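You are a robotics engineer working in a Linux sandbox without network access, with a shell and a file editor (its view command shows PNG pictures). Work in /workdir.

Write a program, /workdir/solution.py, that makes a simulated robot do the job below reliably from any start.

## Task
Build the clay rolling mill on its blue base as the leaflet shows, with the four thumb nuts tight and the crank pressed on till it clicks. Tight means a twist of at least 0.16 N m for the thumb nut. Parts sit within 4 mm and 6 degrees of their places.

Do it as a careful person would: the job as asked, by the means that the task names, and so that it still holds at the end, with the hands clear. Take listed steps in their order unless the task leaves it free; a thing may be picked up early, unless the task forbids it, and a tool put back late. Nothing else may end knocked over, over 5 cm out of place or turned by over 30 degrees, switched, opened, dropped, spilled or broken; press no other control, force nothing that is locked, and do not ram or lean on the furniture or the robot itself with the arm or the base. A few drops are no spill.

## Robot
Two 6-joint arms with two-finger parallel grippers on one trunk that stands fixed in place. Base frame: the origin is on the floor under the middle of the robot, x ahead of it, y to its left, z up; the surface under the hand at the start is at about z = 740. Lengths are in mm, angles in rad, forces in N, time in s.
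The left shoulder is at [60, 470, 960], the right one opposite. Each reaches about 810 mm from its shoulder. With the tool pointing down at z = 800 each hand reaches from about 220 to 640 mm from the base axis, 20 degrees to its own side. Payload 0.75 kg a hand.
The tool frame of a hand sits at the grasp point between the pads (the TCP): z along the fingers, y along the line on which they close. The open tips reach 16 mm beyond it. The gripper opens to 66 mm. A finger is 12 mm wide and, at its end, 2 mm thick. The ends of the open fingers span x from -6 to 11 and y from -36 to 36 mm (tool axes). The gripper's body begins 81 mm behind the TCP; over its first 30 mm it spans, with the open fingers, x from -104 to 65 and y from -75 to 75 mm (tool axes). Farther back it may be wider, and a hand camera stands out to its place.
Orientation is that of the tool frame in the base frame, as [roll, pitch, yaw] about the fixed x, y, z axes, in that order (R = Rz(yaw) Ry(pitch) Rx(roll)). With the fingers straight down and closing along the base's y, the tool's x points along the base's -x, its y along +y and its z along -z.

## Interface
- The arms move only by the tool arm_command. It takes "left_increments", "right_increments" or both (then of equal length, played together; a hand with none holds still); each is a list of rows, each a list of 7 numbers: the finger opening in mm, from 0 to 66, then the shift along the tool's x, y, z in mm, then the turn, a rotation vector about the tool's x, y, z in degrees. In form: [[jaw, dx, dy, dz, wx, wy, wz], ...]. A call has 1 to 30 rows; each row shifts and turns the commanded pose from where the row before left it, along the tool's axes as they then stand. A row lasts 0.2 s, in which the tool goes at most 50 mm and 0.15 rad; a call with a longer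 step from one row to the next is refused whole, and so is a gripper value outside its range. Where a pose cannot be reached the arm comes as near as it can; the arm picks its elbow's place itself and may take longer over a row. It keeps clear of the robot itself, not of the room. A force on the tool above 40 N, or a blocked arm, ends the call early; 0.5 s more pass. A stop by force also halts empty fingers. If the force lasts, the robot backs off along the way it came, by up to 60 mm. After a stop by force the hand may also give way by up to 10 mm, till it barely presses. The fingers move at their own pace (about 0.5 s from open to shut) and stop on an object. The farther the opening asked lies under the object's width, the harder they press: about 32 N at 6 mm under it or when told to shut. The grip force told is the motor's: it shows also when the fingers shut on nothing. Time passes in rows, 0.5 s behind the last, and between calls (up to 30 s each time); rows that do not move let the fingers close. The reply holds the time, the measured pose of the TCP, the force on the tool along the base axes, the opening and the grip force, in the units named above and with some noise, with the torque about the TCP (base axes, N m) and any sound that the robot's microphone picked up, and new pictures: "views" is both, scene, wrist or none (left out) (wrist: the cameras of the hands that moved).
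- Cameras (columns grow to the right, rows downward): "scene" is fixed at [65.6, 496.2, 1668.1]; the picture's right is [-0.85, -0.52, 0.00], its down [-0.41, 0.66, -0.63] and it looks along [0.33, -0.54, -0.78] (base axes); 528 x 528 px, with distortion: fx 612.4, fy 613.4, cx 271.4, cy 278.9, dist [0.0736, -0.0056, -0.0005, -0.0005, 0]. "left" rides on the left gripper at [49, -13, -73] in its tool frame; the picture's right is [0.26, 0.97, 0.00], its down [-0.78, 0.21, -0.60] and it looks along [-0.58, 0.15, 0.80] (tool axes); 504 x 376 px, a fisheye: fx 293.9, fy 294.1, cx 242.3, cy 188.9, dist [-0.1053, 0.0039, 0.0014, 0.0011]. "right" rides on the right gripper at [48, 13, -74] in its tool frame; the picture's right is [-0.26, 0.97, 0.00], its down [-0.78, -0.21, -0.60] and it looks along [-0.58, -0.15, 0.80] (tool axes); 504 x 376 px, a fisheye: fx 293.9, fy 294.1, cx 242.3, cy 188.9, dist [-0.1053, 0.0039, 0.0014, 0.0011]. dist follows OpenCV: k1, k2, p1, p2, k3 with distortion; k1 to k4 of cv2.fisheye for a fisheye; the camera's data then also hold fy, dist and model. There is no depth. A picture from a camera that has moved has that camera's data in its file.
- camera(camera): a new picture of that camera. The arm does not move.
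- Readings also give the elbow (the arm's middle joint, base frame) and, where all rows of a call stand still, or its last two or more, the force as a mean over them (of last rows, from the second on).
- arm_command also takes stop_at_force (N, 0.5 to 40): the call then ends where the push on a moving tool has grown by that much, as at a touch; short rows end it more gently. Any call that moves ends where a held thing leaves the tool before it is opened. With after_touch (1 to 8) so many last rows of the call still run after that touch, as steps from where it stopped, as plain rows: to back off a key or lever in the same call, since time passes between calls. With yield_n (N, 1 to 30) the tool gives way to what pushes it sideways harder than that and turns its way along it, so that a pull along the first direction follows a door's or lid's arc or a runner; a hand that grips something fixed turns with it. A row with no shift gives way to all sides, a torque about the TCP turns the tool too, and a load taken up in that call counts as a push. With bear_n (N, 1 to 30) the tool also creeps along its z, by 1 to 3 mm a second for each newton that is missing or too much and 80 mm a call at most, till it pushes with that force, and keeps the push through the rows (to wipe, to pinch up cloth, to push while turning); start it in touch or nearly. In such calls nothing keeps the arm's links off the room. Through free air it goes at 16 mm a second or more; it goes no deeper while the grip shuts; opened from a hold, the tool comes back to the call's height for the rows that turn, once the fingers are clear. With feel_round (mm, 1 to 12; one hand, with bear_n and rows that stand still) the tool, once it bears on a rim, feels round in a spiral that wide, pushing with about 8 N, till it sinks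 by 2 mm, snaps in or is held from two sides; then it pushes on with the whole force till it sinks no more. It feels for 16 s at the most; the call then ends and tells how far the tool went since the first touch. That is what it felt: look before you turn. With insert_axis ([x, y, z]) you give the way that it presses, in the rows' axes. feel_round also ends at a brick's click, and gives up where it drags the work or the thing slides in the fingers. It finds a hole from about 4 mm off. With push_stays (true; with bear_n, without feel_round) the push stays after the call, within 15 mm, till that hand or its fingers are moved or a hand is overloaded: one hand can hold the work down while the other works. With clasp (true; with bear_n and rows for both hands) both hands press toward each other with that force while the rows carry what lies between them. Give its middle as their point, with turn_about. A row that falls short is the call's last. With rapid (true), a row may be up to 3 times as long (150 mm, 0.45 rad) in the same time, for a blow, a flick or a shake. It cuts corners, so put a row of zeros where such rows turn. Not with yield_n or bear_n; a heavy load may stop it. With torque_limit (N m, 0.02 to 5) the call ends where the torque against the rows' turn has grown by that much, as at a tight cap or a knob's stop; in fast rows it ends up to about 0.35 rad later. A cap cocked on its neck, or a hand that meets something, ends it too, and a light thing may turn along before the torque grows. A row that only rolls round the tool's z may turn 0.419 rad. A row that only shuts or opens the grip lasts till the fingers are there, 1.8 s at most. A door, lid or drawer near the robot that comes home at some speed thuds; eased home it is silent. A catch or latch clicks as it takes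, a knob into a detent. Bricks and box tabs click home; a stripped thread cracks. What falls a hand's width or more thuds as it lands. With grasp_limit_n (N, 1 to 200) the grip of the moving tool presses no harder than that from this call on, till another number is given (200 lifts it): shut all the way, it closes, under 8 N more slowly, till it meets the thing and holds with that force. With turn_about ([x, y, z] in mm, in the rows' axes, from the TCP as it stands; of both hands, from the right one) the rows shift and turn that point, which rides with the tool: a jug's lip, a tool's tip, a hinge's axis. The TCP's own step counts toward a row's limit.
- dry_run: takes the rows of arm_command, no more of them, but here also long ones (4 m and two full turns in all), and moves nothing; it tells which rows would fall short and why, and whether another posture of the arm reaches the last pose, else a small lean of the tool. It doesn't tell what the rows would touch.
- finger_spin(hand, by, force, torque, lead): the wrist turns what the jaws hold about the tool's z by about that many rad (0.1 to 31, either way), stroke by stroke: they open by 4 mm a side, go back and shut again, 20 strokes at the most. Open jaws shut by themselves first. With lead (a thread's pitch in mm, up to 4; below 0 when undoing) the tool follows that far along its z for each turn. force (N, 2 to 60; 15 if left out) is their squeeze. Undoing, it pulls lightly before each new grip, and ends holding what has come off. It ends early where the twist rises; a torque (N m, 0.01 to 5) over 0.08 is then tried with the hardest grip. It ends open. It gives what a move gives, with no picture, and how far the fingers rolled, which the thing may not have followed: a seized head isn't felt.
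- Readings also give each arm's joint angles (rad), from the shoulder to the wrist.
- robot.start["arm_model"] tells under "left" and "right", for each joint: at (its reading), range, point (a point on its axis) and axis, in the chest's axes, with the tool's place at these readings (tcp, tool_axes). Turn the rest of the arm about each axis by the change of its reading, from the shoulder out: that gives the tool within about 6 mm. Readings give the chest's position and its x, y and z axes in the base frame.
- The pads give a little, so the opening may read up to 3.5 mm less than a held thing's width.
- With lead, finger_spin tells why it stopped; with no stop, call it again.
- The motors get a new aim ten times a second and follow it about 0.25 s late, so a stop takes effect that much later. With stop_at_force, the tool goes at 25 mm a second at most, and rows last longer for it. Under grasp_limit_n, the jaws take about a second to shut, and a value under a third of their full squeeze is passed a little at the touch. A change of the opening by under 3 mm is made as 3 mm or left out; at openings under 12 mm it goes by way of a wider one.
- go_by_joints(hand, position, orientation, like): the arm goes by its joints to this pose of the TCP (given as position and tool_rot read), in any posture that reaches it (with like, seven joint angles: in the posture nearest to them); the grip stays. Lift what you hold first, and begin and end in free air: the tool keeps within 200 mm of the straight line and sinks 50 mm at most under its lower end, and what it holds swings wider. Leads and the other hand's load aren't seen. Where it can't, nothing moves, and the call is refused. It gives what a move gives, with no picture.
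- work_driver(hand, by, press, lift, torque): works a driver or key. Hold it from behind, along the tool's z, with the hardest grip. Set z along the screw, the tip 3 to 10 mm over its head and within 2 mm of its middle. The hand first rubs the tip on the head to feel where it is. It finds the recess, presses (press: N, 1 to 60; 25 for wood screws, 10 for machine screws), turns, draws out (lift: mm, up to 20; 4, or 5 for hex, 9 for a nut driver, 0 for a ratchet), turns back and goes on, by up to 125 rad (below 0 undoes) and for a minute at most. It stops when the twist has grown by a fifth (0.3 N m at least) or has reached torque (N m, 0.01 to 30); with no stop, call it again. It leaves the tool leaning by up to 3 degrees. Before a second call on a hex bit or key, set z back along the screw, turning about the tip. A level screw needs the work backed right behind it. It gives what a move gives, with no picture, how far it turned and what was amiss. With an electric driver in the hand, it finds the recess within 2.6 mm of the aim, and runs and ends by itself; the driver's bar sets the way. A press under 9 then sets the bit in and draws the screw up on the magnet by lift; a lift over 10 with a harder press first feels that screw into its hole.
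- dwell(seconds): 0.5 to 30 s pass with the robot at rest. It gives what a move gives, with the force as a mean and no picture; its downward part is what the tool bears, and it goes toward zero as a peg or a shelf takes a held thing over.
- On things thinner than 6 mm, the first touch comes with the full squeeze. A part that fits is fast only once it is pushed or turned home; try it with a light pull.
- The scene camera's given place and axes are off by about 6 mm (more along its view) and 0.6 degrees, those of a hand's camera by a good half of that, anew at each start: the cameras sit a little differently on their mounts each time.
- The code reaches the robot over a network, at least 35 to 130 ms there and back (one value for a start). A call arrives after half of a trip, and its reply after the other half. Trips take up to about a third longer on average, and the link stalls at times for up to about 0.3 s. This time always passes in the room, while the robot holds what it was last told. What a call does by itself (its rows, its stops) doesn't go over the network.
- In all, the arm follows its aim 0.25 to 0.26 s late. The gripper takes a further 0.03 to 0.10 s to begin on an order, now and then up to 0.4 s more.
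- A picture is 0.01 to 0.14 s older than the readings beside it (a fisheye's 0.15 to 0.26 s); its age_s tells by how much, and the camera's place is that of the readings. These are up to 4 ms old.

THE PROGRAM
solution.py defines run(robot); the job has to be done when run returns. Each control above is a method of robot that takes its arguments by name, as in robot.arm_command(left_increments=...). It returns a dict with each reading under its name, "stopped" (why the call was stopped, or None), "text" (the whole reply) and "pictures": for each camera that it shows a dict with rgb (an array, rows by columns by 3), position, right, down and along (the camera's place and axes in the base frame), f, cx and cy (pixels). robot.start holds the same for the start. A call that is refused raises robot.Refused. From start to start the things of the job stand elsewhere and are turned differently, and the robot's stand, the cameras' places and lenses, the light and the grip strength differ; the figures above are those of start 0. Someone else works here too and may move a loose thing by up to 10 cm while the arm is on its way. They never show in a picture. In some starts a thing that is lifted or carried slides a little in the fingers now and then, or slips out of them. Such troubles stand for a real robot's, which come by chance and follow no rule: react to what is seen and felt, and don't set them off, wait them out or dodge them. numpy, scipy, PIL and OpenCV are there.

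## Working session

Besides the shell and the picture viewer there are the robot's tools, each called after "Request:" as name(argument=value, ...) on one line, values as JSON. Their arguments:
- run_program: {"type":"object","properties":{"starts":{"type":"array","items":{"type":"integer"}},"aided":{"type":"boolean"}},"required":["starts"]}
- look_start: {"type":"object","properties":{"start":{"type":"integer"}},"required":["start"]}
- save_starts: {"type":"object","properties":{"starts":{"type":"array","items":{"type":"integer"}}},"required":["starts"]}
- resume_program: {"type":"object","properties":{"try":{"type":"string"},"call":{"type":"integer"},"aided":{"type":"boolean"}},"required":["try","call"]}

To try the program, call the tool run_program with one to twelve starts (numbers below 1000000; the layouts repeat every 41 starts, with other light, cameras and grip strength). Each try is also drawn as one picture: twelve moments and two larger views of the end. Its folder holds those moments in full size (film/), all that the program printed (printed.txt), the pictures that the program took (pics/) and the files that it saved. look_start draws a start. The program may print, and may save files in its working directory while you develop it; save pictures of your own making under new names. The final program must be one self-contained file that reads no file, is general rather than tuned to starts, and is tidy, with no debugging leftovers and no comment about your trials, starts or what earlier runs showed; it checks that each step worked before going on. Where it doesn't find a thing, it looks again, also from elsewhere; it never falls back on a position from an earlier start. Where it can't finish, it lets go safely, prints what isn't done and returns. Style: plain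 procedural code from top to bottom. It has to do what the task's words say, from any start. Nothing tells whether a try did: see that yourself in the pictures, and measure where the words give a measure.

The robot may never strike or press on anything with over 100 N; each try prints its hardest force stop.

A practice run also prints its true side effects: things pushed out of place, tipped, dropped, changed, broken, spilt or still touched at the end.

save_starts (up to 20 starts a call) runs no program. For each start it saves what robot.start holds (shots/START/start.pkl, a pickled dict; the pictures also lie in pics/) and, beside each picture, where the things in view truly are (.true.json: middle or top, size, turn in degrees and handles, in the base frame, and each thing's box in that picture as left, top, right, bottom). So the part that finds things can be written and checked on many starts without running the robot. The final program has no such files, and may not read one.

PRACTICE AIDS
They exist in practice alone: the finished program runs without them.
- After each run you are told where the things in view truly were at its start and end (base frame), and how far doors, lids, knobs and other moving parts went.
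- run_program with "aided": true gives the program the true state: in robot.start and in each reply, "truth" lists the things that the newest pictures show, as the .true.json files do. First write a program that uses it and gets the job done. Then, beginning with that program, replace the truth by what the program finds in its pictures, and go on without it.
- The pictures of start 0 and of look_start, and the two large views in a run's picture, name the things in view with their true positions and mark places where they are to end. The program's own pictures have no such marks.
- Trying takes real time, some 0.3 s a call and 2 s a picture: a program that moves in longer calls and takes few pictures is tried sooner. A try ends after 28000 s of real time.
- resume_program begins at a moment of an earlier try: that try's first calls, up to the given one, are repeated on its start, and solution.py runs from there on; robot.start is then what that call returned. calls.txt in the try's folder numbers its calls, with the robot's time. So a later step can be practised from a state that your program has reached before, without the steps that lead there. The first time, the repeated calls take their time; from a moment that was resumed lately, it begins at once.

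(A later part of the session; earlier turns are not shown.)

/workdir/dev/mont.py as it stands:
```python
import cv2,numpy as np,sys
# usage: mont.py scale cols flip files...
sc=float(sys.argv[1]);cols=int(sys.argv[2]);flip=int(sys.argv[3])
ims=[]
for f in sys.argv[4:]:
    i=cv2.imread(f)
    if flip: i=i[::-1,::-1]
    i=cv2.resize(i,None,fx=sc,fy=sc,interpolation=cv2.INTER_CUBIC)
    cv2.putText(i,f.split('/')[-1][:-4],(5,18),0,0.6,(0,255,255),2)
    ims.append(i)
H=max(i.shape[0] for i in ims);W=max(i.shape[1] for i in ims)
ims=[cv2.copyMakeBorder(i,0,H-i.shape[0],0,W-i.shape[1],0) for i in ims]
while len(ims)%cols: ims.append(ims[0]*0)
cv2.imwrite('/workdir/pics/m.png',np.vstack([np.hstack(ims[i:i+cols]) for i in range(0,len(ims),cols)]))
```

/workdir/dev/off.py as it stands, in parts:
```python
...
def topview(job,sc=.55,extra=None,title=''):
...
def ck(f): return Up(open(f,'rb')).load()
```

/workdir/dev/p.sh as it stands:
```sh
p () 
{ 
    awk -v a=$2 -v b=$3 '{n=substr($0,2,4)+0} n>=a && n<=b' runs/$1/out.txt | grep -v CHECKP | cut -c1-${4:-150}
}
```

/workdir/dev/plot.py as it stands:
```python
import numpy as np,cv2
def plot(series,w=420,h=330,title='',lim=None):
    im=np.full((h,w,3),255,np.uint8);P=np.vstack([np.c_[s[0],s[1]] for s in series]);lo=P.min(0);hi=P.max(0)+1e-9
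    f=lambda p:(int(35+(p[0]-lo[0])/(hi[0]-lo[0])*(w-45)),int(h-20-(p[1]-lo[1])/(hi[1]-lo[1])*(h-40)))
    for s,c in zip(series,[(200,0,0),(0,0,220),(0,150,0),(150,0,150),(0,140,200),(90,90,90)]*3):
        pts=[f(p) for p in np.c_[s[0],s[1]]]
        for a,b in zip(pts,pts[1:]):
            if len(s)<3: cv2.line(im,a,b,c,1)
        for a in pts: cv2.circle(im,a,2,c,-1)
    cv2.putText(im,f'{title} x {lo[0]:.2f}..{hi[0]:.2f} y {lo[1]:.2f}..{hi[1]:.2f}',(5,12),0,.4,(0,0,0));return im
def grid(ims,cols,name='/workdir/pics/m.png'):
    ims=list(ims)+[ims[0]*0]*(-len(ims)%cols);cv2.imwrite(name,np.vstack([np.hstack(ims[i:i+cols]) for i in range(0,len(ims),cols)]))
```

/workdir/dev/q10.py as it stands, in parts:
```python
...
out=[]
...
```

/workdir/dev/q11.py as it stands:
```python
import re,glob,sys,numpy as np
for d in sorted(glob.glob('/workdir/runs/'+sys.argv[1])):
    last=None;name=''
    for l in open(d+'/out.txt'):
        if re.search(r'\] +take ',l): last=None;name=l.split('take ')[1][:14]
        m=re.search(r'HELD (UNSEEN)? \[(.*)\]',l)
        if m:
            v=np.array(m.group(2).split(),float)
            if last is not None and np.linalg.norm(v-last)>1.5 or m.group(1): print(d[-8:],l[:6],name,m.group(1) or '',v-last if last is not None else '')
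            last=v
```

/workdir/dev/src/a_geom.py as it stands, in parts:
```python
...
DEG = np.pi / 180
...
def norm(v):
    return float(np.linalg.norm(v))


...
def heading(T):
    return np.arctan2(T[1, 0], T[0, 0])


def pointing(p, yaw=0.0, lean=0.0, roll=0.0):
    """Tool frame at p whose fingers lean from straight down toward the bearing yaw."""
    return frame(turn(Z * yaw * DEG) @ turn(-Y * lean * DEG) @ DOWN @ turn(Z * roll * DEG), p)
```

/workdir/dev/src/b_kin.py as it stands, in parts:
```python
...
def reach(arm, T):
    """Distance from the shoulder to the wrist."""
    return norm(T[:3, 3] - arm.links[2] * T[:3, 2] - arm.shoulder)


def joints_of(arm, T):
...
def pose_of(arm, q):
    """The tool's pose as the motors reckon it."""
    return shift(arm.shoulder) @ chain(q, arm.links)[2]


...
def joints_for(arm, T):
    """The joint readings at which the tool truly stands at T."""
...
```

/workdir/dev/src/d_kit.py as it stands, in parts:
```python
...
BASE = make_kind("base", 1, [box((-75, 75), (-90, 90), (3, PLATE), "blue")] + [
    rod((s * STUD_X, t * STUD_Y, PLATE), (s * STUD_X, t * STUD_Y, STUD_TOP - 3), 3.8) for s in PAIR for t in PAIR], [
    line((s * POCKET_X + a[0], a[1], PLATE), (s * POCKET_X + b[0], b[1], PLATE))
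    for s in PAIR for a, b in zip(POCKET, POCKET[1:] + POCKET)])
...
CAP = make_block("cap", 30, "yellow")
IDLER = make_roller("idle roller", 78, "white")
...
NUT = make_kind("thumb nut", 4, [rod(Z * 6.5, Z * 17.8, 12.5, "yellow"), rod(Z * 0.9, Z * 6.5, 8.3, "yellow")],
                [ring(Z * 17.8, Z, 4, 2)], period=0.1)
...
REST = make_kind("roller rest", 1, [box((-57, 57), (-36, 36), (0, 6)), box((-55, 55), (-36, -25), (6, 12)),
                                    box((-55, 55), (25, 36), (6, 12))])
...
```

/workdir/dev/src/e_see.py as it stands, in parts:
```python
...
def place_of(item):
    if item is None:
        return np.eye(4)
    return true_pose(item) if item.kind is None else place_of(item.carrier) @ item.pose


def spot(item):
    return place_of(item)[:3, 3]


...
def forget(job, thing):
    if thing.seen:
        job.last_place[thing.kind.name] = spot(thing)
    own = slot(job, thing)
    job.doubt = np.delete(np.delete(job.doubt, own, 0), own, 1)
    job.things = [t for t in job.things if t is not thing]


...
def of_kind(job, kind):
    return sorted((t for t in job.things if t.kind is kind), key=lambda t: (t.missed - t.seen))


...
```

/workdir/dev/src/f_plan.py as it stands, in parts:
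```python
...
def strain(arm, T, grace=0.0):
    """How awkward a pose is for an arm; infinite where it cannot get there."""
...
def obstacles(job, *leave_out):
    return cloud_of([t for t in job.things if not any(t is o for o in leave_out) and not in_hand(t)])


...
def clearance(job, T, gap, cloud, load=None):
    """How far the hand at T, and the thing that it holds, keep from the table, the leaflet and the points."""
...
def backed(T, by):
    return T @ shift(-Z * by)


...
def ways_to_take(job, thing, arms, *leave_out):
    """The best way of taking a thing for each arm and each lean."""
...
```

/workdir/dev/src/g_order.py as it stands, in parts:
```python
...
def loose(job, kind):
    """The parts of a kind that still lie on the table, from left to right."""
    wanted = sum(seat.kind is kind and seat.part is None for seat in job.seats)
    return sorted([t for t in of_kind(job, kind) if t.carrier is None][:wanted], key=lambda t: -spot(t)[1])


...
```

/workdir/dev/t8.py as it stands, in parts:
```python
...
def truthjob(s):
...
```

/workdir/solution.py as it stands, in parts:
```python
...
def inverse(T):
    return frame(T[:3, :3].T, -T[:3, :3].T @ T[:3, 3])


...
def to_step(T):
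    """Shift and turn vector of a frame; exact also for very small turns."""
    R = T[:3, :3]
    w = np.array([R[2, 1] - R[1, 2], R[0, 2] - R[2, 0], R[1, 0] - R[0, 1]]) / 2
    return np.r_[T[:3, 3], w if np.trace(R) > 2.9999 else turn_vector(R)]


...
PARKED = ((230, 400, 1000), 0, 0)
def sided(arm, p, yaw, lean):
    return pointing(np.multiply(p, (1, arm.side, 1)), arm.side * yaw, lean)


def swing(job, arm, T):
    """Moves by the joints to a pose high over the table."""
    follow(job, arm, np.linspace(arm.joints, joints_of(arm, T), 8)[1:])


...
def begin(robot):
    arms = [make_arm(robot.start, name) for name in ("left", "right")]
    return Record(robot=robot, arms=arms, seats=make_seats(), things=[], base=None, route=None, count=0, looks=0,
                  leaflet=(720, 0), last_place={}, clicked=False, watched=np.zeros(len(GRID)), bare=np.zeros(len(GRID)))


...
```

```bash
cd /workdir && python3 dev/q11.py '03[56]_*' | grep -v "start10" | cut -c1-70 | awk '{printf "%s |", $0; if (NR%2==0) print ""}' | head -50; echo; tail -5 runs/036_start18/printed.txt; grep -n -i "slid\|slip" runs/036_start1[48]/calls.txt | head
```

```text
5_start6 [ 271] feed board#81@  [-1.5  0.  -0.1] |5_start6 [ 884] crank#127@[ 50 UNSEEN  |
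5_start6 [ 885] crank#127@[ 50  [4.4 0.  1.4] |5_start7 [ 283] feed board#124  [-2.8 -0.2 -0.8] |
5_start8 [ 462] cap#141@[ 344.  [0.6 0.1 2. ] |_start13 [ 301] feed board#128  [-2.  -0.1 -0.2] |
_start18 [ 474] cap#121@[ 592.  [1.8 0.1 2.9] |_start19 [ 409] spacer#82@[382  [ 0.7 -0.2  2. ] |
_start20 [ 218] feed board#65@  [1.2 0.  1.4] |_start20 [ 391] cap#59@[381. 2  [ 0.6 -0.1  1.5] |
_start20 [ 566] thumb nut#62@[  [-1.8  0.1 -0.6] |_start20 [ 589] thumb nut#62@[  [3.1 0.1 1.6] |
_start20 [ 847] thumb nut#462@  [-4.3 -0.1  7.4] |_start21 [ 249] feed board#241 UNSEEN  |
_start21 [ 251] feed board#241  [-7.7  0.1 -0.8] |_start21 [ 316] feed board#94@  [-2.4  0.  -1. ] |
_start21 [ 341] feed board#94@  [-2.   0.1 -1.1] |_start21 [ 368] feed board#94@  [-2.6  0.  -1.7] |
_start21 [ 405] feed board#94@  [-1.6  0.1 -0.4] |_start22 [ 243] feed board#150 UNSEEN [0. 0. 0.] |
_start22 [ 246] feed board#150  [ 0.7 -0.8  3.9] |_start22 [ 385] cap#105@[388.   [1.  0.  1.9] |
_start23 [ 406] drive roller#9  [0.6 0.  2. ] |_start23 [ 575] drive roller#9 UNSEEN [0. 0. 0.] |
_start23 [ 577] drive roller#9  [0.2 0.  2.8] |_start23 [ 971] thumb nut#512@  [-2.4  0.3 -3.3] |

Stopped, as no thumb nut is in sight. Not fitted: thumb nut, crank
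```

View /workdir/runs/036_start18/film.png

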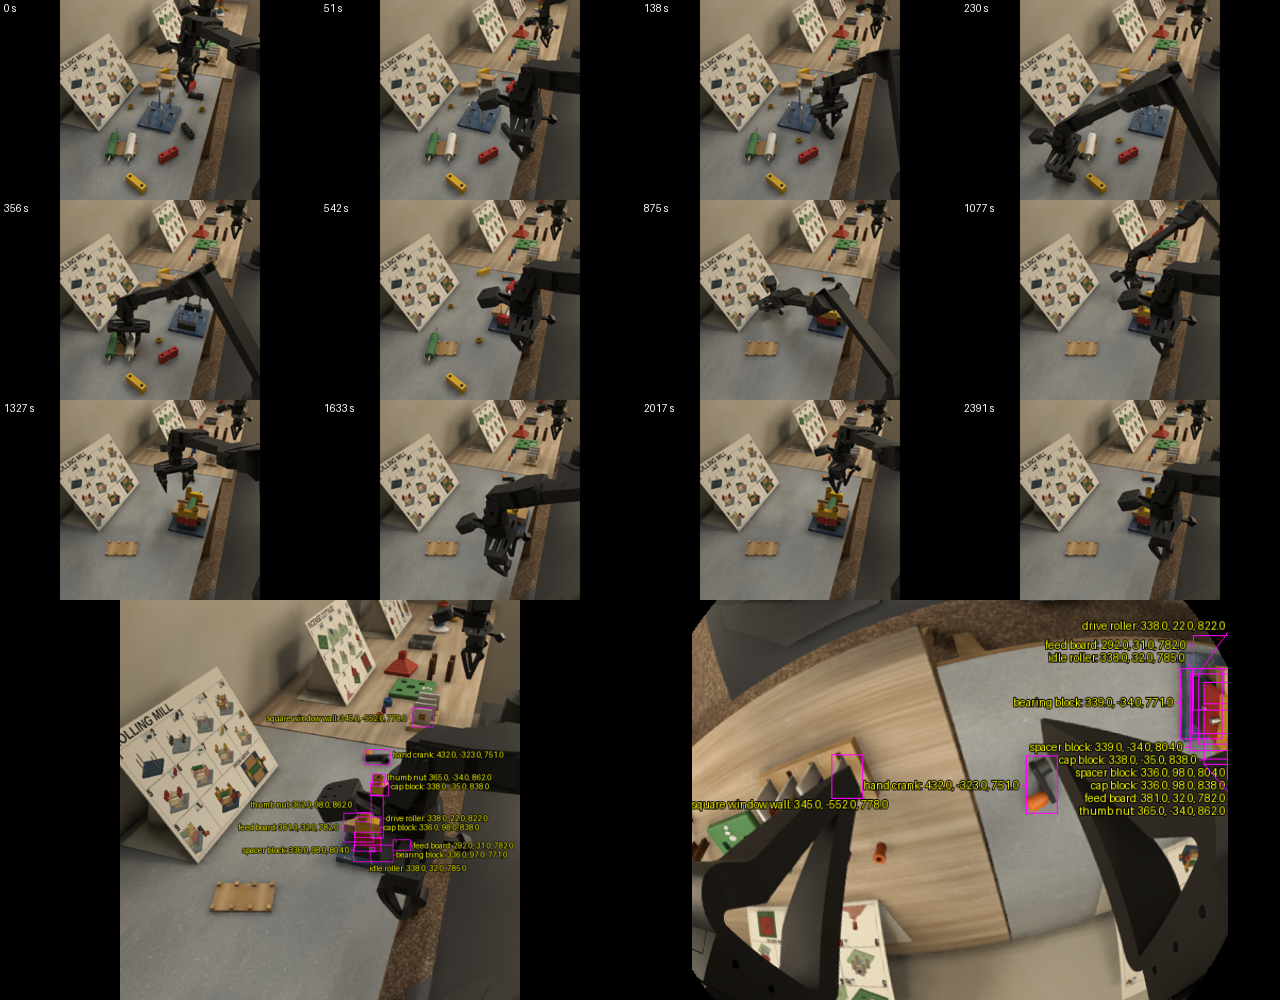

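```bash
cd /workdir && for s in 15 17; do echo == $s; grep -E "TROUBLE|move_part move|  take |draw_base|FORGET" runs/036_start$s/out.txt | grep -v CHECK | cut -c1-130 | awk '!/TROUBLE no hand/ || c++<1' | head -32; done
```

```text
== 15
[  39]     move_part move(cap#129@[370. -43. 740.] c3.1 to [ 520. -200.  740.])
[  39]       take cap#129@[370. -43. 740.] way(right c0.1 lean0 at[ 0.  0. 26.] jaw34)
[  58]     move_part move(thumb nut#130@[378.  28. 740.] c3.2 to [360. 140. 740.])
[  58]       take thumb nut#130@[378.  28. 740.] way(left c0.0 lean10 at[ 1.8  0.  22. ] jaw39)
[  61]           FORGET thumb nut#130@[378.  28. 740.]
[  61]         TROUBLE the thumb nut is not where it was
[  61]     move_part move(thumb nut#243@[375.  81. 740.] c2.5 to [360. 140. 740.])
[  61]       take thumb nut#243@[375.  81. 740.] way(left c0.0 lean0 at[ 0.   0.  20.5] jaw39)
[  78]     move_part move(thumb nut#136@[ 486. -134.  740.] c8.5 to [420. 140. 740.])
[  78]       take thumb nut#136@[ 486. -134.  740.] way(right c0.5 lean46 at[-5.7  0.  22.4] jaw39)
[  94]     draw_base [[522.   -2.1 740. ] [387. -20. 740.]]
[ 127]   take bearing block#152@[514. 389. 740.] way(left c2.0 lean10 at[ 0.  0. 31.] jaw34)
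[ 154]   take bearing block#166@[ 378. -177.  740.] way(right c2.0 lean10 at[ 0.  0. 31.] jaw34)
[ 190]   take idle roller#135@[546. 238. 762.] way(left c2.6 lean-10 at[0. 0. 8.] jaw46)
[ 219]   take feed board#178@[ 656. -215.  740.] way(right c7.2 lean30 at[  0.  -48.2  70. ] jaw66)
[ 260]   take feed board#188@[ 618. -377.  740.] way(right c2.1 lean10 at[ 0.   0.  65.5] jaw66)
[ 301]   take spacer#128@[447. 238. 740.] way(left c1.3 lean0 at[ 0.  0. 38.] jaw34)
[ 336]   take spacer#180@[ 427. -308.  740.] way(right c0.8 lean0 at[ 0.  0. 38.] jaw34)
[ 364]   take drive roller#134@[617. 246. 761.] way(left c3.3 lean10 at[ 0.  0. 12.] jaw46)
[ 393]   TROUBLE no hand gets hold of the cap
== 17
[  39]     move_part move(thumb nut#98@[352. -15. 740.] c1.4 to [ 400. -200.  740.])
[  39]       take thumb nut#98@[352. -15. 740.] way(right c0.5 lean0 at[ 0.   0.  20.5] jaw39)
[  62]     draw_base [[471.9  50.4 740. ] [337.  20. 740.]]
[  98]   take bearing block#93@[358. 225. 740.] way(left c2.1 lean10 at[ 0.  0. 31.] jaw34)
[ 133]   take bearing block#95@[ 325. -218.  740.] way(right c2.2 lean10 at[ 0.  0. 31.] jaw34)
[ 167]   take idle roller#105@[453. 272. 763.] way(left c1.5 lean-10 at[0. 0. 8.] jaw46)
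[ 199]   take feed board#133@[ 454. -121.  740.] way(right c3.6 lean-20 at[ 0.   0.  65.5] jaw66)
[ 238]   take feed board#102@[ 606. -189.  740.] way(right c3.5 lean-30 at[ 0.   0.  65.5] jaw66)
[ 274]   take spacer#91@[357. 340. 740.] way(left c1.1 lean0 at[ 0.  0. 38.] jaw34)
[ 312]   take spacer#144@[ 500. -306.  740.] way(right c0.9 lean0 at[ 0.  0. 38.] jaw34)
[ 348]   take drive roller#104@[525. 266. 762.] way(left c0.5 lean0 at[0. 0. 8.] jaw46)
[ 384]   take cap#120@[559. 429. 740.] way(left c2.0 lean0 at[ 0.  0. 31.] jaw34)
[ 413]   take cap#92@[ 341. -131.  740.] way(right c1.8 lean0 at[ 0.  0. 31.] jaw34)
[ 444]   move_part move(thumb nut#106@[595. 221. 740.] c2.2 to [480. 180. 740.])
[ 444]     take thumb nut#106@[595. 221. 740.] way(left c0.1 lean20 at[-0.1  0.  22.6] jaw39)
[ 473]   take thumb nut#106@[481. 177. 740.] way(left c0.3 lean0 at[ 0.   0.  20.5] jaw39)
[ 545]   TROUBLE no hand gets hold of the thumb nut
```

```bash
cd /workdir && cat dev/t8.py; export OMP_NUM_THREADS=1; python3 - <<'E'
exec(open('dev/off.py').read())
import os
ims=[]
for s in (15,17):
    cks=sorted(glob.glob(f'runs/036_start{s}/ck_*.pkl'),key=lambda f:int(f.split('_')[-1][:-4]))
    ims.append(np.hstack([topview(ck(f),title=f[-22:]) for f in (cks[0],cks[-1])]))
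    print(s,ck(cks[0]).edge,ck(cks[0]).leaflet)
cv2.imwrite('pics/m.png',np.vstack(ims))
E
```

```text
from off import *
from plot import grid
import os
FIX={13:(470,50),39:(470,50),15:(520,-50),24:(470,150),30:(470,-100)}
def truthjob(s):
    st=pickle.load(open(f'/workdir/shots/{s}/start.pkl','rb'))
    job=Record(arms=[make_arm(st,h) for h in('left','right')],things=[],count=0,doubt=np.diag(np.tile(ARM_SPREAD,2)**2),looks=0,robot=None,seats=make_seats())
    for k,T in alltruth([dict(truth=json.load(open(f'/workdir/shots/{s}/pics/000_{c}.true.json'))) for c in('scene','left','right')]): add_thing(job,k,T,1,1)
    if not of_kind(job,BASE): add_thing(job,BASE,shift([*FIX[s],740]),1,1)
    job.base=of_kind(job,BASE)[0];b=spot(job.base);job.leaflet=(b[0]+185,b[1]);job.edge=b[0]-225;job.base.pose=shift(b)
    if not of_kind(job,REST): d,i=of_kind(job,DRIVER)[0],of_kind(job,IDLER)[0];add_thing(job,REST,frame(d.pose[:3,:3],(spot(d)+spot(i))/2-22*Z),1,1)
    ymin=min(spot(t)[1] for t in job.things)-30
    job.watched=np.ones(len(GRID));job.bare=1.*((GRID[:,0]>b[0]-225)&(GRID[:,0]<b[0]+185)&(GRID[:,1]>ymin)&(GRID[:,1]<480))
    for t in job.things: job.bare[grid_index(cloud_of([t]))]=0
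    return job
def moved(job,t,T):
    if t.kind not in(IDLER,DRIVER): job.bare[grid_index(cloud_of([t]))]=1
    t.pose=T
def desc(w): return f'{w.arm.name[0]}{w.hold.lean}'+('T' if abs(w.tool[2,1])>.1 else '')
def sim(s):
    job=truthjob(s);out=[];t0=time.time();ims=[topview(job,.3,title=str(s))]
    try:
        route=route_for_base(job);out.append(f'{route[0][:2,3].round()}->{route[-1][:2,3].round()}{"L"*(len(route)-2)} a{awkwardness(job,route[-1]):.1f}')
        for _ in range(20):
            w=next_clearing(job,route)
            if w is None: break
            t=w.thing;t.moves+=1
            out.append(f'{t.kind.name[:3]}:{desc(w.take)}');moved(job,t,w.goal)
        h=[stud_hold(job,a,route) for a in job.arms];out.append('|'+''.join('LANE:'+t.kind.name for t in job.things if t is not job.base and in_lane(t,route))+''.join('NOHOLD' if x is None else '' for x in h))
        moved(job,job.base,route[-1]);ims.append(topview(job,.3))
        for seat in job.seats:
            for _ in range(4):
                t=next(p for q,p in pairs(job) if q is seat);site=place_of(job.base);cl=obstacles(job,t)
                f=fitting_holds(job,seat,site,cl);w=direct_way(job,t.kind,place_of(t),f,cl)
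                if w.cost>9:
                    r=next_move(job,t,f,mill_cloud(job,site,seat),GRID[:0])
                    if r.cost<1e9 and (w.cost>1e9 or _==0 and r.cost<w.cost-2): out.append(f'({r.thing.kind.name[:3]}:{desc(r.take)})');moved(job,r.thing,r.goal);continue
                if w.cost>1e9: raise Trouble(f'NO WAY {t.kind.name} {spot(t).round()} fits {len(f)}')
                if w.cost>7 or t.kind is CRANK: out.append(f'{t.kind.name[:3]}={desc(w)}c{w.cost:.0f}')
                moved(job,t,seat.pose);t.carrier=job.base;seat.part=t;break
    except Trouble as e: out.append('TROUBLE '+str(e))
    print(s,round(time.time()-t0),' '.join(out),flush=True);return ims[-1]
if __name__=='__main__':
    from multiprocessing import Pool
    S=[int(a) for a in sys.argv[1:]] or range(40)
    with Pool(2) as p: ims=p.map(sim,S,1)
    grid([i[20:-5,10:-10] for i in ims],min(5,len(ims)))
15 305.0 (np.float64(725.0), np.float64(-2.0993373843541736))
17 255.0 (np.float64(685.0), np.float64(50.43083899610126))
```

View /workdir/pics/m.png

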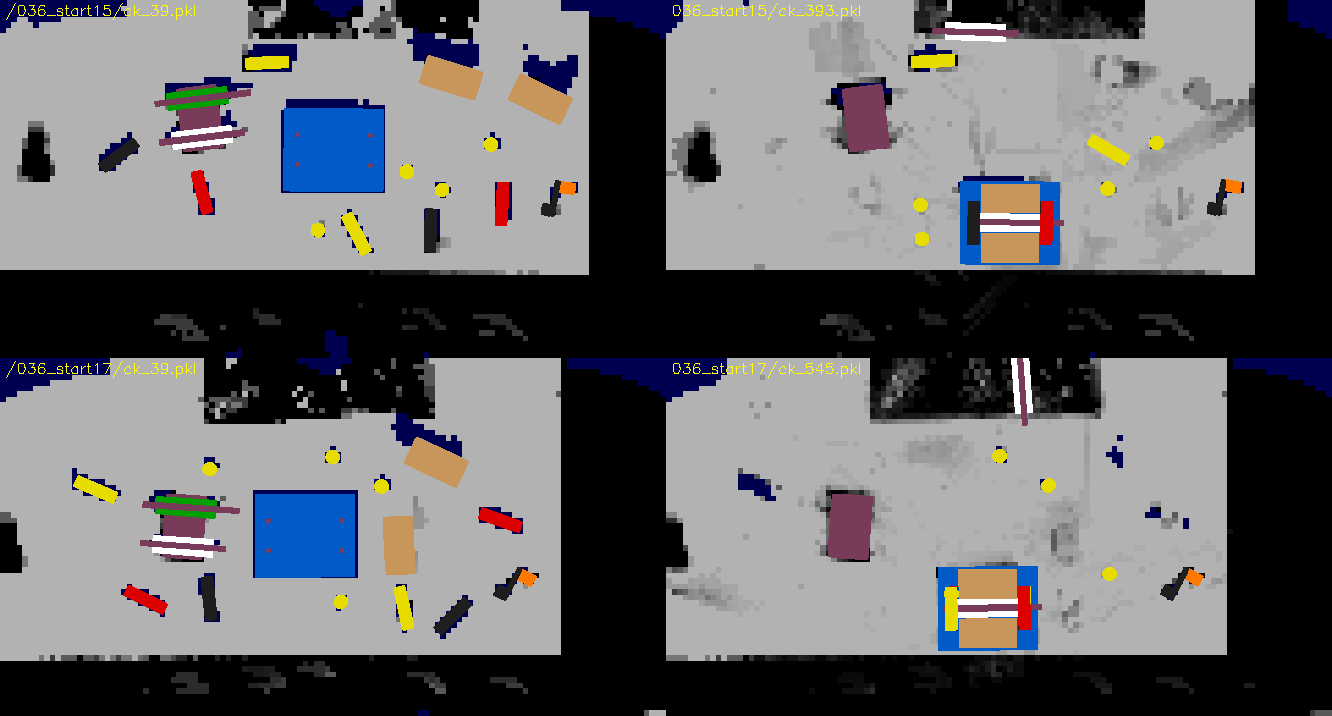

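```bash
cd /workdir && export OMP_NUM_THREADS=1; python3 - <<'E'
exec(open('dev/off.py').read())
for f,kind in (('runs/036_start15/ck_393.pkl',CAP),('runs/036_start17/ck_545.pkl',NUT)):
    job=ck(f)
    print([(t.kind.name[:4],t.seen,t.missed,spot(t).round()) for t in job.things if t.carrier is None and t.kind in (IDLER,kind)])
    t=loose(job,kind)[0]
    print('with',[(w.arm.name,w.hold.lean,round(w.cost,1)) for w in ways_to_take(job,t,job.arms)])
    for p in of_kind(job,IDLER):
        if p.carrier is None: forget(job,p)
    print('without',[(w.arm.name,w.hold.lean,round(w.cost,1)) for w in ways_to_take(job,t,job.arms)])
E
grep -h FORGET runs/03[56]*/out.txt | sed 's/.*FORGET //; s/#[0-9]*//' | awk '{k=$1; c[k]++} END{for(k in c) print k,c[k]}'; grep -h "FORGET" runs/03[56]*/out.txt | grep -v nut | sed 's/.*FORGET //; s/#[0-9]*//' | awk '{printf "%s; ", $0}' | cut -c1-2500
```

```text
[('cap', 40, 0, array([ 523., -200.,  740.])), ('cap', 38, 0, array([684., 120., 740.])), ('idle', 19, 0, array([737.,  42., 758.]))]
with []
without []
[('thum', 40, 0, array([ 402., -202.,  740.])), ('thum', 28, 0, array([617.,  -2., 740.])), ('thum', 32, 0, array([563., -90., 740.])), ('idle', 3, 2, array([750., -42., 762.]))]
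with []
without []
cap@[337. 1
cap@[372. 1
feed 11
thumb 26
idle 18
bearing 6
bearing block@[397. 222. 740.]; idle roller@[ 701. -256.  755.]; idle roller@[689. 147. 760.]; idle roller@[725. -39. 761.]; cap@[372. -26. 740.]; feed board@[469. 275. 740.]; bearing block@[499. 418. 740.]; feed board@[234. 259. 740.]; idle roller@[659.  91. 760.]; bearing block@[315. 104. 740.]; feed board@[224. 383. 740.]; feed board@[229. 207. 740.]; idle roller@[ 749. -186.  762.]; idle roller@[ 750. -186.  762.]; idle roller@[ 750. -186.  762.]; idle roller@[ 749. -186.  762.]; idle roller@[ 749. -186.  762.]; feed board@[ 223. -246.  740.]; idle roller@[ 749. -186.  762.]; idle roller@[ 750. -186.  762.]; idle roller@[ 749. -185.  762.]; idle roller@[ 748. -186.  762.]; cap@[337. -47. 870.]; feed board@[224. -87. 740.]; feed board@[225. -75. 740.]; feed board@[251. 375. 740.]; idle roller@[450. 266. 879.]; idle roller@[700. -46. 763.]; idle roller@[687. 159. 762.]; idle roller@[ 697. -189.  764.]; bearing block@[244. -69. 740.]; feed board@[341. 220. 740.]; bearing block@[242. -17. 740.]; idle roller@[ 713. -274.  762.]; feed board@[233. 203. 740.]; bearing block@[221. 211. 740.]; feed board@[ 232. -127.  739.]; 
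```

```bash
cd /workdir && export OMP_NUM_THREADS=1; cat > dev/r1.py <<'E'
exec(open('/workdir/dev/off.py').read())
for f,kind,k in (('runs/036_start15/ck_393.pkl',CAP,0),('runs/036_start17/ck_545.pkl',NUT,0)):
    job=ck(f);t=loose(job,kind)[k];print(spot(t),job.leaflet,heading(t.pose)/DEG)
    for p in of_kind(job,IDLER):
        if p.carrier is None: forget(job,p)
    cloud=obstacles(job);rows=[]
    for arm in job.arms:
        for h in kind.holds:
            for S,(tilt,e) in product(kind.alike,[(np.eye(4),0)]+kind.tilts):
                T=place_of(t)@tilt@S@h.tool
                if reach(arm,T)<604: rows.append((round(reach(arm,T)),arm.name,h.lean,round(h.tool[0,3]),round(e,1),round(strain(arm,T),1),[round(clearance(job,backed(T,b),h.width+9,c),1) for c in (cloud[:0],cloud) for b in (0,45)],joints_of(arm,T).round(2)))
    for r in sorted(rows,key=lambda r:r[0])[:12]: print(*r)
E
python3 dev/r1.py
```

```text
[683.77 119.6  739.76] (np.float64(725.0), np.float64(-2.0993373843541736)) 93.03389205042456
585 left 40 -30 4.8 inf [np.float64(5.1), np.float64(36.5), np.float64(0.1), np.float64(21.0)] [-0.34  1.4   0.53 -0.8   0.72  1.82]
588 left 30 -30 4.8 inf [np.float64(4.8), np.float64(40.2), np.float64(0.1), np.float64(21.7)] [-0.39  1.39  0.49 -0.47  0.72  1.51]
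588 left 50 -30 4.8 inf [np.float64(3.2), np.float64(29.5), np.float64(0.1), np.float64(20.5)] [-0.3   1.46  0.49 -1.06  0.81  2.05]
591 left 40 -15 4.8 inf [np.float64(5.1), np.float64(36.5), np.float64(0.1), np.float64(14.6)] [-0.37  1.44  0.45 -0.75  0.73  1.75]
591 left -40 15 4.8 inf [np.float64(7.3), np.float64(38.6), np.float64(1.2), np.float64(19.5)] [-0.37  1.44  0.45 -0.75  0.73 -1.39]
593 left 50 -15 4.8 inf [np.float64(3.2), np.float64(29.5), np.float64(0.1), np.float64(11.9)] [-0.32  1.5   0.41 -1.02  0.81  1.98]
594 left 30 -15 4.8 inf [np.float64(4.8), np.float64(40.2), np.float64(0.1), np.float64(18.2)] [-0.42  1.44  0.39 -0.43  0.75  1.45]
594 left -30 15 4.8 inf [np.float64(8.0), np.float64(43.4), np.float64(0.1), np.float64(22.6)] [-0.42  1.44  0.39 -0.43  0.75 -1.69]
596 left 40 0 4.8 inf [np.float64(7.9), np.float64(39.2), np.float64(0.1), np.float64(17.1)] [-0.39  1.48  0.37 -0.71  0.75  1.68]
596 left -40 0 4.8 inf [np.float64(10.0), np.float64(41.3), np.float64(1.7), np.float64(22.6)] [-0.39  1.48  0.37 -0.71  0.75 -1.46]
596 left 20 -30 4.8 inf [np.float64(4.9), np.float64(43.4), np.float64(0.1), np.float64(22.4)] [-0.45  1.43  0.36 -0.16  0.82  1.23]
597 left 50 0 4.8 inf [np.float64(5.9), np.float64(32.2), np.float64(0.1), np.float64(12.9)] [-0.35  1.53  0.34 -0.98  0.81  1.91]
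[616.63  -1.75 739.78] (np.float64(685.0), np.float64(50.43083899610126)) 27.728910014038036
566 right 53 -7 0 inf [np.float64(2.6), np.float64(29.6), np.float64(-4.5), np.float64(29.6)] [ 0.69  1.35  0.73  0.34  0.14 -0.38]
570 left 53 -7 0 inf [np.float64(2.8), np.float64(29.9), np.float64(2.8), np.float64(29.7)] [-0.67  1.36  0.69 -0.65  0.2   0.74]
570 left 53 -7 0 inf [np.float64(2.7), np.float64(29.7), np.float64(2.7), np.float64(29.7)] [-0.75  1.37  0.69  0.73  0.22 -0.82]
570 right 53 -7 0 inf [np.float64(2.6), np.float64(29.6), np.float64(2.6), np.float64(29.6)] [ 0.76  1.37  0.69 -0.91  0.28  1.06]
575 right 53 -7 0 inf [np.float64(2.6), np.float64(29.6), np.float64(-4.8), np.float64(29.6)] [ 0.61  1.39  0.64  0.97  0.38 -1.18]
580 right 46 -6 0 inf [np.float64(5.8), np.float64(37.0), np.float64(4.5), np.float64(29.9)] [ 0.69  1.39  0.58  0.11  0.37 -0.15]
583 left 53 -7 0 inf [np.float64(2.9), np.float64(30.0), np.float64(2.9), np.float64(29.7)] [-0.6   1.43  0.55 -0.94  0.48  1.2 ]
584 left 46 -6 0 inf [np.float64(5.8), np.float64(37.0), np.float64(4.5), np.float64(29.9)] [-0.67  1.41  0.53 -0.27  0.42  0.35]
585 left 46 -6 0 inf [np.float64(5.8), np.float64(37.0), np.float64(4.5), np.float64(29.9)] [-0.74  1.41  0.53  0.32  0.43 -0.41]
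585 left 53 -7 0 inf [np.float64(2.7), np.float64(29.7), np.float64(2.7), np.float64(27.6)] [-0.82  1.45  0.53  0.95  0.51 -1.21]
585 right 46 -6 0 inf [np.float64(5.9), np.float64(37.0), np.float64(4.5), np.float64(29.9)] [ 0.75  1.41  0.53 -0.46  0.45  0.6 ]
589 right 46 -6 0 inf [np.float64(5.8), np.float64(37.0), np.float64(4.5), np.float64(29.9)] [ 0.62  1.44  0.47  0.56  0.53 -0.77]
```

```bash
cd /workdir && export OMP_NUM_THREADS=1; cat > dev/r2.py <<'E'
exec(open('/workdir/dev/off.py').read())
for d in sorted(glob.glob('/workdir/runs/036_*')):
    cks=sorted(glob.glob(d+'/ck_*.pkl'),key=lambda f:int(f.split('_')[-1][:-4]))
    job=ck(cks[min(8,len(cks)-1)]);out=[]
    for arm in job.arms:
        T=pointing((610,arm.side*20,760),-arm.side*40,46);q=joints_of(arm,T);r=joints_for(arm,T)
        out.append(f'{(r-q).round(2)} reach {reach(arm,T):.0f} {reach(arm,pose_of(arm,r)):.0f}')
    print(d[-7:],*out)
print(job.arms[0].links)
E
python3 dev/r2.py
```

```text
start10 [-0.02 -0.    0.01  0.07 -0.   -0.03] reach 570 569 [ 0.02  0.01 -0.01 -0.07  0.    0.02] reach 570 571
start13 [-0.01 -0.    0.01  0.01 -0.   -0.05] reach 570 569 [ 0.03  0.    0.01 -0.12  0.01  0.08] reach 570 569
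start14 [-0.01  0.   -0.    0.01  0.01 -0.07] reach 570 571 [ 0.02  0.02 -0.03 -0.08  0.03  0.04] reach 570 573
start15 [ 0.01 -0.    0.    0.03  0.03 -0.11] reach 570 570 [ 0.02 -0.01  0.03 -0.05 -0.04  0.03] reach 570 567
start16 [-0.01 -0.    0.01  0.01 -0.02 -0.09] reach 570 569 [ 0.02  0.    0.01 -0.1   0.02  0.03] reach 570 570
start17 [-0.05  0.    0.    0.12 -0.02 -0.01] reach 570 570 [-0.    0.   -0.01 -0.    0.02 -0.05] reach 570 571
start18 [-0.01 -0.02  0.05  0.01 -0.07 -0.02] reach 570 565 [-0.01 -0.01  0.02  0.02 -0.03  0.  ] reach 570 568
start19 [ 0.03 -0.02  0.04 -0.04  0.02 -0.09] reach 570 566 [ 0.   -0.01  0.01  0.05 -0.03  0.04] reach 570 569
start20 [-0.02  0.    0.    0.08  0.03 -0.06] reach 570 570 [ 0.   -0.    0.01  0.03 -0.   -0.  ] reach 570 570
start21 [-0.01 -0.01  0.03  0.05  0.01 -0.02] reach 570 568 [-0.01 -0.01  0.01  0.08 -0.02  0.05] reach 570 569
start22 [-0.01 -0.01  0.03  0.03  0.    0.06] reach 570 568 [-0.01  0.01 -0.03  0.03  0.05 -0.01] reach 570 573
start23 [ 0.    0.02 -0.04  0.    0.07  0.02] reach 570 574 [ 0.01  0.04 -0.07 -0.07  0.08 -0.06] reach 570 577
[305.84 299.99 199.71]
```

```bash
cd /workdir/dev && export OMP_NUM_THREADS=1; cat > r3.py <<'E'
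from t8 import *
for s in range(40):
    job=truthjob(s);out=[]
    for t in job.things:
        if t.kind in (BASE,REST): continue
        if min(norm((spot(t)-a.shoulder)[:2]) for a in job.arms)<600: continue
        best=(9,)
        for arm in job.arms:
            for h in t.kind.holds:
                for S,(tilt,e) in product(t.kind.alike,[(np.eye(4),0)]+t.kind.tilts):
                    T=place_of(t)@tilt@S@h.tool
                    if reach(arm,T)<600:
                        q=joints_of(arm,T)
                        if q[4]>.25 and max(q[1],1.36+(reach(arm,T)-588)/200)<best[0]: best=max(q[1],1.36+(reach(arm,T)-588)/200),h.lean,e
        if best[0]>1.27: out.append(f'{t.kind.name[:4]}{spot(t)[:2].round()} h{heading(t.pose)/DEG:.0f} {np.round(best,2)}')
    if out: print(s,*out)
E
python3 r3.py
```

```text
3 cap[613. -50.] h-78 [ 1.34 20.    4.8 ]
15 cap[676. 123.] h94 [ 1.34 30.    4.8 ]
17 thum[612.  -1.] h-172 [ 1.36 53.    0.  ]
18 thum[629.  29.] h170 [ 1.34 53.    0.  ]
33 thum[651. -85.] h-10 [ 1.28 53.    0.  ]
36 bear[614.  57.] h70 [ 1.39 20.    4.8 ]
38 thum[646. -53.] h106 [ 1.35 46.    0.  ]
```

```bash
cd /workdir && cat > dev/x8.py <<'E'

def run(robot):
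    job=begin(robot);out=open('out.txt','w')
    for arm in job.arms: swing(job,arm,sided(arm,*PARKED))
    arm=job.arms[1];first=True
    for z in (870,950,1100):
        for y in (-400,-300,-200,-100,0,100):
            lo=None
            for x in range(220,70,-15):
                lean={870:55,950:30,1100:10}[z]
                T=pointing((0,0,0),20,lean);T[:3,3]=np.array([x,y,z])+199.7*T[:3,2]
                if reach(arm,T)>600: continue
                M=pointing((380,-250,900),20,10);rows=[]
                for A,B in ((arm.command,M),(M,T)):
                    s=to_step(inverse(A)@B);rows.append([66.]+[float(v) for v in np.r_[s[:3],s[3:]/DEG]])
                r=robot.dry_run(right_increments=rows)
                if first: print(r['text'][:400],file=out);first=False
                if 'meet' in r['text']:
                    lo=x;break
            print(z,y,lo,joints_of(arm,T).round(2),r['text'][:130].replace('\n',' '),file=out,flush=True)
E
cat dev/src/[a-y]*.py dev/x8.py > solution.py
```

```text
(no output)
```

Request:
run_program(starts=[0])

```text
start 0: the program ran to its end; ended at 21 s after 127 calls; force stops 0; side effects: none; picture: runs/037_start0/film.png
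truly, at the start (base frame, mm): bearing block middle [292.0, 139.0, 755.0], turned 178.0 degrees; bearing block middle [290.0, -286.0, 755.0], turned 168.0 degrees; spacer block middle [401.0, 319.0, 758.0], turned -88.0 degrees; spacer block middle [371.0, -201.0, 758.0], turned 78.0 degrees; cap block middle [309.0, 289.0, 755.0], turned 143.0 degrees; cap block middle [337.0, -55.0, 755.0], turned 106.0 degrees; idle roller middle [494.0, 278.0, 762.0], turned 165.0 degrees; drive roller middle [558.0, 250.0, 762.0], turned 164.0 degrees; feed board middle [567.0, -173.0, 775.0], turned -64.0 degrees; feed board middle [648.0, -304.0, 775.0], turned -137.0 degrees; thumb nut middle [416.0, -88.0, 749.0], turned 15.0 degrees; thumb nut middle [353.0, 101.0, 749.0], turned -135.0 degrees; thumb nut middle [412.0, 195.0, 749.0], turned -102.0 degrees; thumb nut middle [445.0, -147.0, 749.0], turned 15.0 degrees; hand crank middle [484.0, -323.0, 751.0], turned -16.0 degrees; rolling mill base middle [470.0, 50.0, 803.0], turned -90.0 degrees
truly, at the end (base frame, mm): bearing block middle [292.0, 139.0, 755.0], turned 178.0 degrees; bearing block middle [290.0, -286.0, 755.0], turned 168.0 degrees; spacer block middle [401.0, 319.0, 758.0], turned -88.0 degrees; spacer block middle [371.0, -201.0, 758.0], turned 78.0 degrees; cap block middle [309.0, 289.0, 755.0], turned 143.0 degrees; cap block middle [337.0, -55.0, 755.0], turned 106.0 degrees; idle roller middle [494.0, 278.0, 762.0], turned 165.0 degrees; drive roller middle [558.0, 250.0, 762.0], turned 164.0 degrees; feed board middle [567.0, -173.0, 775.0], turned -64.0 degrees; feed board middle [648.0, -304.0, 775.0], turned -137.0 degrees; thumb nut middle [416.0, -88.0, 749.0], turned 15.0 degrees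; thumb nut middle [353.0, 101.0, 749.0], turned -135.0 degrees; thumb nut middle [412.0, 195.0, 749.0], turned -102.0 degrees; thumb nut middle [445.0, -147.0, 749.0], turned 15.0 degrees; hand crank middle [484.0, -323.0, 751.0], turned -16.0 degrees; square window wall middle [345.0, -552.0, 778.0], turned 0.0 degrees
```

```bash
cd /workdir && cut -c1-170 runs/037_start0/out.txt
```

```text
right hand would fall short: row 2 (row 2: the arm can't take that pose from this posture; short by 92.0 mm and 0.419 rad; another posture of the arm reaches the last pos
870 -400 None [ 1.23  1.12  2.75 -2.46  1.5  -2.6 ] right hand would fall short: row 2 (row 2: the arm can't take that pose from this posture; short by 119.0 mm and 0.419
870 -300 100 [ 1.34  0.83  2.48 -2.24  1.06 -2.97] right hand would fall short: row 2 (row 2: the arm would meet the robot's body; short by 39.0 mm and 0.175 rad; no clea
870 -200 160 [ 1.22  0.84  2.1  -2.15  0.84  2.94] right hand would fall short: row 2 (row 2: the arm would meet the robot's body; short by 9.0 mm and 0.035 rad; another 
870 -100 160 [ 1.31  0.95  1.73 -1.81  0.76  2.58] right hand would fall short: row 2 (row 2: the arm would meet the robot's body; short by 12.0 mm and 0.035 rad; another
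870 0 160 [ 1.36  1.13  1.26 -1.47  0.77  2.17] right hand would fall short: row 2 (row 2: the arm would meet the robot's body; short by 19.0 mm and 0.035 rad; another po
870 100 145 [ 1.42  1.45  0.55 -1.11  0.93  1.69] right hand would fall short: row 2 (row 2: the arm would meet the robot's body; short by 29.0 mm and 0.052 rad; no clear
950 -400 145 [ 0.69  0.33  2.78 -2.78  0.49  3.11] right hand would fall short: row 2 (row 2: the arm would meet the robot's body; short by 32.0 mm and 0.052 rad; no clea
950 -300 160 [ 1.04  0.41  2.48 -2.03  0.36  2.68] right hand would fall short: row 2 (row 2: the arm would meet the robot's body; short by 19.0 mm and 0.035 rad; no clea
950 -200 160 [ 1.22  0.55  2.15 -1.37  0.4   2.15] right hand would fall short: row 2 (row 2: the arm would meet the robot's body; short by 20.0 mm and 0.035 rad; no clea
950 -100 160 [ 1.31  0.72  1.77 -0.95  0.53  1.77] right hand would fall short: row 2 (row 2: the arm would meet the robot's body; short by 24.0 mm and 0.035 rad; no clea
950 0 175 [ 1.33  0.95  1.29 -0.69  0.71  1.47] right hand would fall short: row 2 (row 2: the arm would meet the robot's body; short by 4.0 mm and 0.0 rad; no clear post
950 100 175 [ 1.37  1.31  0.57 -0.52  1.04  1.24] right hand would fall short: row 2 (row 2: the arm would meet the robot's body; short by 5.0 mm and 0.0 rad; no clear po
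1100 -400 100 [ 1.05 -0.74  2.6  -0.12  1.15  0.74] right hand would fall short: row 2 (row 2: the arm would meet the robot's body; short by 18.0 mm and 0.0 rad; no clear
1100 -300 None [ 1.42 -0.29  2.39 -0.19  0.96  1.18] every row is in reach
1100 -200 None [ 1.48  0.07  2.09 -0.2   0.92  1.24] every row is in reach
1100 -100 None [ 1.5   0.36  1.72 -0.19  1.    1.25] every row is in reach
1100 0 None [ 1.52  0.66  1.25 -0.17  1.16  1.23] every row is in reach
1100 100 None [ 1.53  1.08  0.5  -0.16  1.49  1.18] every row is in reach
```

```bash
cd /workdir && . dev/p.sh; p 036_start19 522 575 135 | grep -v "look.*gap66"; echo; p 036_start14 296 325 135
```

```text
[ 522]     settle [-0.3 -0.9 -0.1] [-0.4  0.3  0.3] F [ 7.5  5.6 -6.6]
[ 526]     settle [-0.4 -0.2  0.3] [-0.  -0.1  0. ] F [-12.6  -7.5   4.1]
[ 527]     grip r 0 gap 19.2 force 33.2
[ 529]     look r gap19.2 thu86:0.9/1.0/s0.9 cap112:0.8/1.0/s1.4 HELD  [ 0.5  0.3 30.4]
[ 529]     fit_part right seat:cap[  0.  -66.2  83. ]
[ 531]       look r gap19.2 dri90:0.8/0.7/s2.6 fee114:1.0/1.0/s3.0 spa81:0.7/1.0/s4.1 cap83:1.0/0.9/s1.5 cap112:0.9/1.0/s1.3 HELD  [ 0.
[ 534]       settle [-0.8  0.4 -0.5] [-0.3  0.3 -0.2] F [ 6.4  9.2 -3.4]
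[ 535]       look r gap19.2 dri90:0.8/0.8/s3.5 fee78:1.0/1.0/s3.2 fee114:0.8/1.0/s2.3 spa81:0.8/0.9/s2.3 cap83:1.0/1.0/s1.0 cap112:0.9/
[ 539]       settle [-0.1 -0.1  0.2] [-0.   0.1 -0.2] F [ -7.  -12.8  -1.4]
[ 540]       feed [340.  -45.9 883. ] miss [ 0.2 -0.8 -0.4] [-0.3  0.2  0.2] F [3.2 4.3 4.4]
[ 540]       lower_part right seat:cap[  0.  -66.2  83. ] 29.0
[ 543]         feed [339.9 -45.8 858. ] miss [ -0.3  -1.3 -10.2] [-1.1  0.4 -0.2] F [-2.5 -3.  20.2]
[ 544]         grip r 25 gap 25.9 force 1.9
[ 547]       look r gap25.2 dri90:0.8/0.9/s3.2 fee114:1.0/1.0/s1.9 spa81:0.8/0.9/s4.8 cap83:0.9/0.9/s0.6 cap112:0.8/0.7/s2.0
[ 547]       refit cap [ 0.4  0.3 15.6  4.4 -0.4 -0.2] 0.90
[ 549]       look r gap65.9 bas77:0.5/0.6/s5.2 dri90:0.9/0.9/s3.2 spa81:1.0/1.0/s4.9 cap83:0.9/1.0/s1.6 cap112:0.9/0.6/s2.6
[ 549]       refit cap [-1.   0.7 13.3  1.3 -0.2 -0.3] 0.98
[ 551]       look r gap65.9 bas77:0.6/0.9/s1.9 dri90:0.8/0.9/s2.3 spa81:1.0/1.0/s2.0
[ 551]       refit cap [-0.7  0.7 15.2  2.6 -0.1 -0.1] 0.95
[ 551]       TROUBLE the cap does not sit in its place
[ 551] fill_seat seat:cap[  0.  -66.2  83. ]
[ 551]   take cap#112@[338. -45. 839.] way(right c1.9 lean0 at[ 0.  0. 31.] jaw34)
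[ 553]     look r gap34.0 bas77:0.4/0.9/s0.8 cap112:0.9/1.0/s0.6 dri90:0.8/1.0/s3.6 cap83:1.0/0.9/s0.7
[ 555]     look r gap34.0 cap112:0.9/0.9/s1.1 dri90:0.8/0.9/s1.9 idl80:0.4/0.8/s3.7 fee78:0.8/1.0/s2.2 fee114:1.0/1.0/s2.5 spa81:0.9/1.
[ 555]     settle [-0.6  0.1  0.4] [ 0.2 -0.1 -0.1] F [2.7 2.8 5.5]
[ 557]     settle [ 0.2 -0.4 -0.8] [-0.   0.   0.1] F [2.7 3.4 5.2]
[ 558]     grip r 0 gap 19.2 force 32.9
[ 559]     !! arm_command stopped: stopped in row 6 (right hand): the held thing left the tool; the commanded pose is now the | 
[ 559]     FORGET cap#112@[337. -47. 870.]
[ 559]     TROUBLE the cap slipped out of the fingers
[ 559] fill_seat seat:cap[  0.  -66.2  83. ]
[ 561]   look r gap65.9 dri90:0.9/0.9/s1.5 cap83:0.9/1.0/s1.6
[ 563]   look r gap65.9 bas77:0.7/0.9/s1.6 dri90:0.8/0.7/s1.5 spa81:0.8/0.8/s2.3
[ 565]   look r gap65.9 dri90:1.0/0.8/s2.8
[ 567]   look r gap65.9 bas77:0.5/0.9/s2.8 spa81:0.7/0.7/s1.9
[ 570]   look l gap65.9 bas77:0.6/0.9/s2.2 cap83:0.9/1.0/s2.0
[ 572]   look l gap65.9 bas77:0.8/0.8/s1.7 cap83:1.0/1.0/s3.2
[ 574]   look l gap65.9 bas77:0.7/1.0/s1.4

[ 296]       settle [ 0.  -0.  -1.4] [ 0.2  0.1 -0.1] F [ 13.4 -21.6  -1.4]
[ 297]       look l gap19.4 idl101:0.9/1.0/s1.0 fee139:1.0/0.8/s0.7 fee147:0.8/1.0/s1.0 spa93:1.0/0.9/s0.6 bea96:0.9/1.0/s1.4 HELD  [-0
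[ 301]       settle [ 0.1 -0.  -0.2] [-0.2  0.   0.1] F [-11.5  18.3  -3.4]
[ 302]       feed [338.2  46.5 889.8] miss [-0.4  0.5  2.4] [ 0.2  0.2 -0. ] F [-3.7  4.3  2.2]
[ 302]       lower_part left seat:spacer[ 0.  66.2 46. ] 66.0
[ 303]         feed [338.1  46.5 859.8] miss [-0.8  1.5  0.9] [0.3 0.2 0.1] F [ 0.8 -1.7  5.7]
[ 304]         feed [338.   46.4 829.8] miss [-0.9  1.2  0. ] [0.2 0.2 0.2] F [ 1.2 -1.9  5.7]
[ 305]         feed [337.9  46.4 823.8] miss [-0.8  0.9 -0.8] [ 0.2  0.2 -0.2] F [ 1.6 -2.5  4. ]
[ 306]         grip l 25 gap 25.3 force 0.0
[ 309]       look l gap25.3 bas89:0.6/1.0/s1.8 idl101:0.9/0.9/s1.7 fee139:1.0/1.0/s1.4 fee147:0.9/1.0/s0.7 spa93:1.0/0.7/s2.1 bea95:0.8
[ 309]       refit spacer [ -0.5  -3.7  12.1 -10.    2.2  -0.6] 0.89
[ 311]       look l gap65.3 bas89:0.6/0.9/s2.3 spa93:1.0/1.0/s2.0
[ 311]   SEATED spacer seen True [-0.1  0.7  1.5 -0.4  0.   0.7]
[ 311] fill_seat seat:spacer[  0.  -66.2  46. ]
[ 311]   take spacer#137@[ 362. -272.  740.] way(right c0.8 lean0 at[ 0.  0. 38.] jaw34)
[ 314]     look r gap34.1 bas89:1.0/1.0/s2.1 spa137:1.0/1.0/s2.4 thu138:0.8/0.9/s1.5
[ 316]     look r gap34.1 spa137:1.0/0.7/s2.6 thu138:0.9/1.0/s1.5
[ 317]     settle [ 0.4 -0.4  1.4] [ 0.2  0.2 -0.1] F [-2.2 -2.   5.5]
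[ 324]     settle [-1.9 -0.8 -0.9] [-0.5  0.2  0.1] F [12.4  9.  -9.2]
[ 325]     grip r 0 gap 19.4 force 29.7
```

```bash
cd /workdir && ls runs/036_start19/v05[345]*.jpg | tr '\n' ' '; python3 dev/mont.py 0.8 2 0 runs/036_start19/v0547.jpg runs/036_start19/v0549.jpg runs/036_start19/v0551.jpg $(ls runs/036_start19/v053*.jpg | tail -1)
```

```text
runs/036_start19/v0531.jpg runs/036_start19/v0535.jpg runs/036_start19/v0547.jpg runs/036_start19/v0549.jpg runs/036_start19/v0551.jpg runs/036_start19/v0553.jpg runs/036_start19/v0555.jpg 
```

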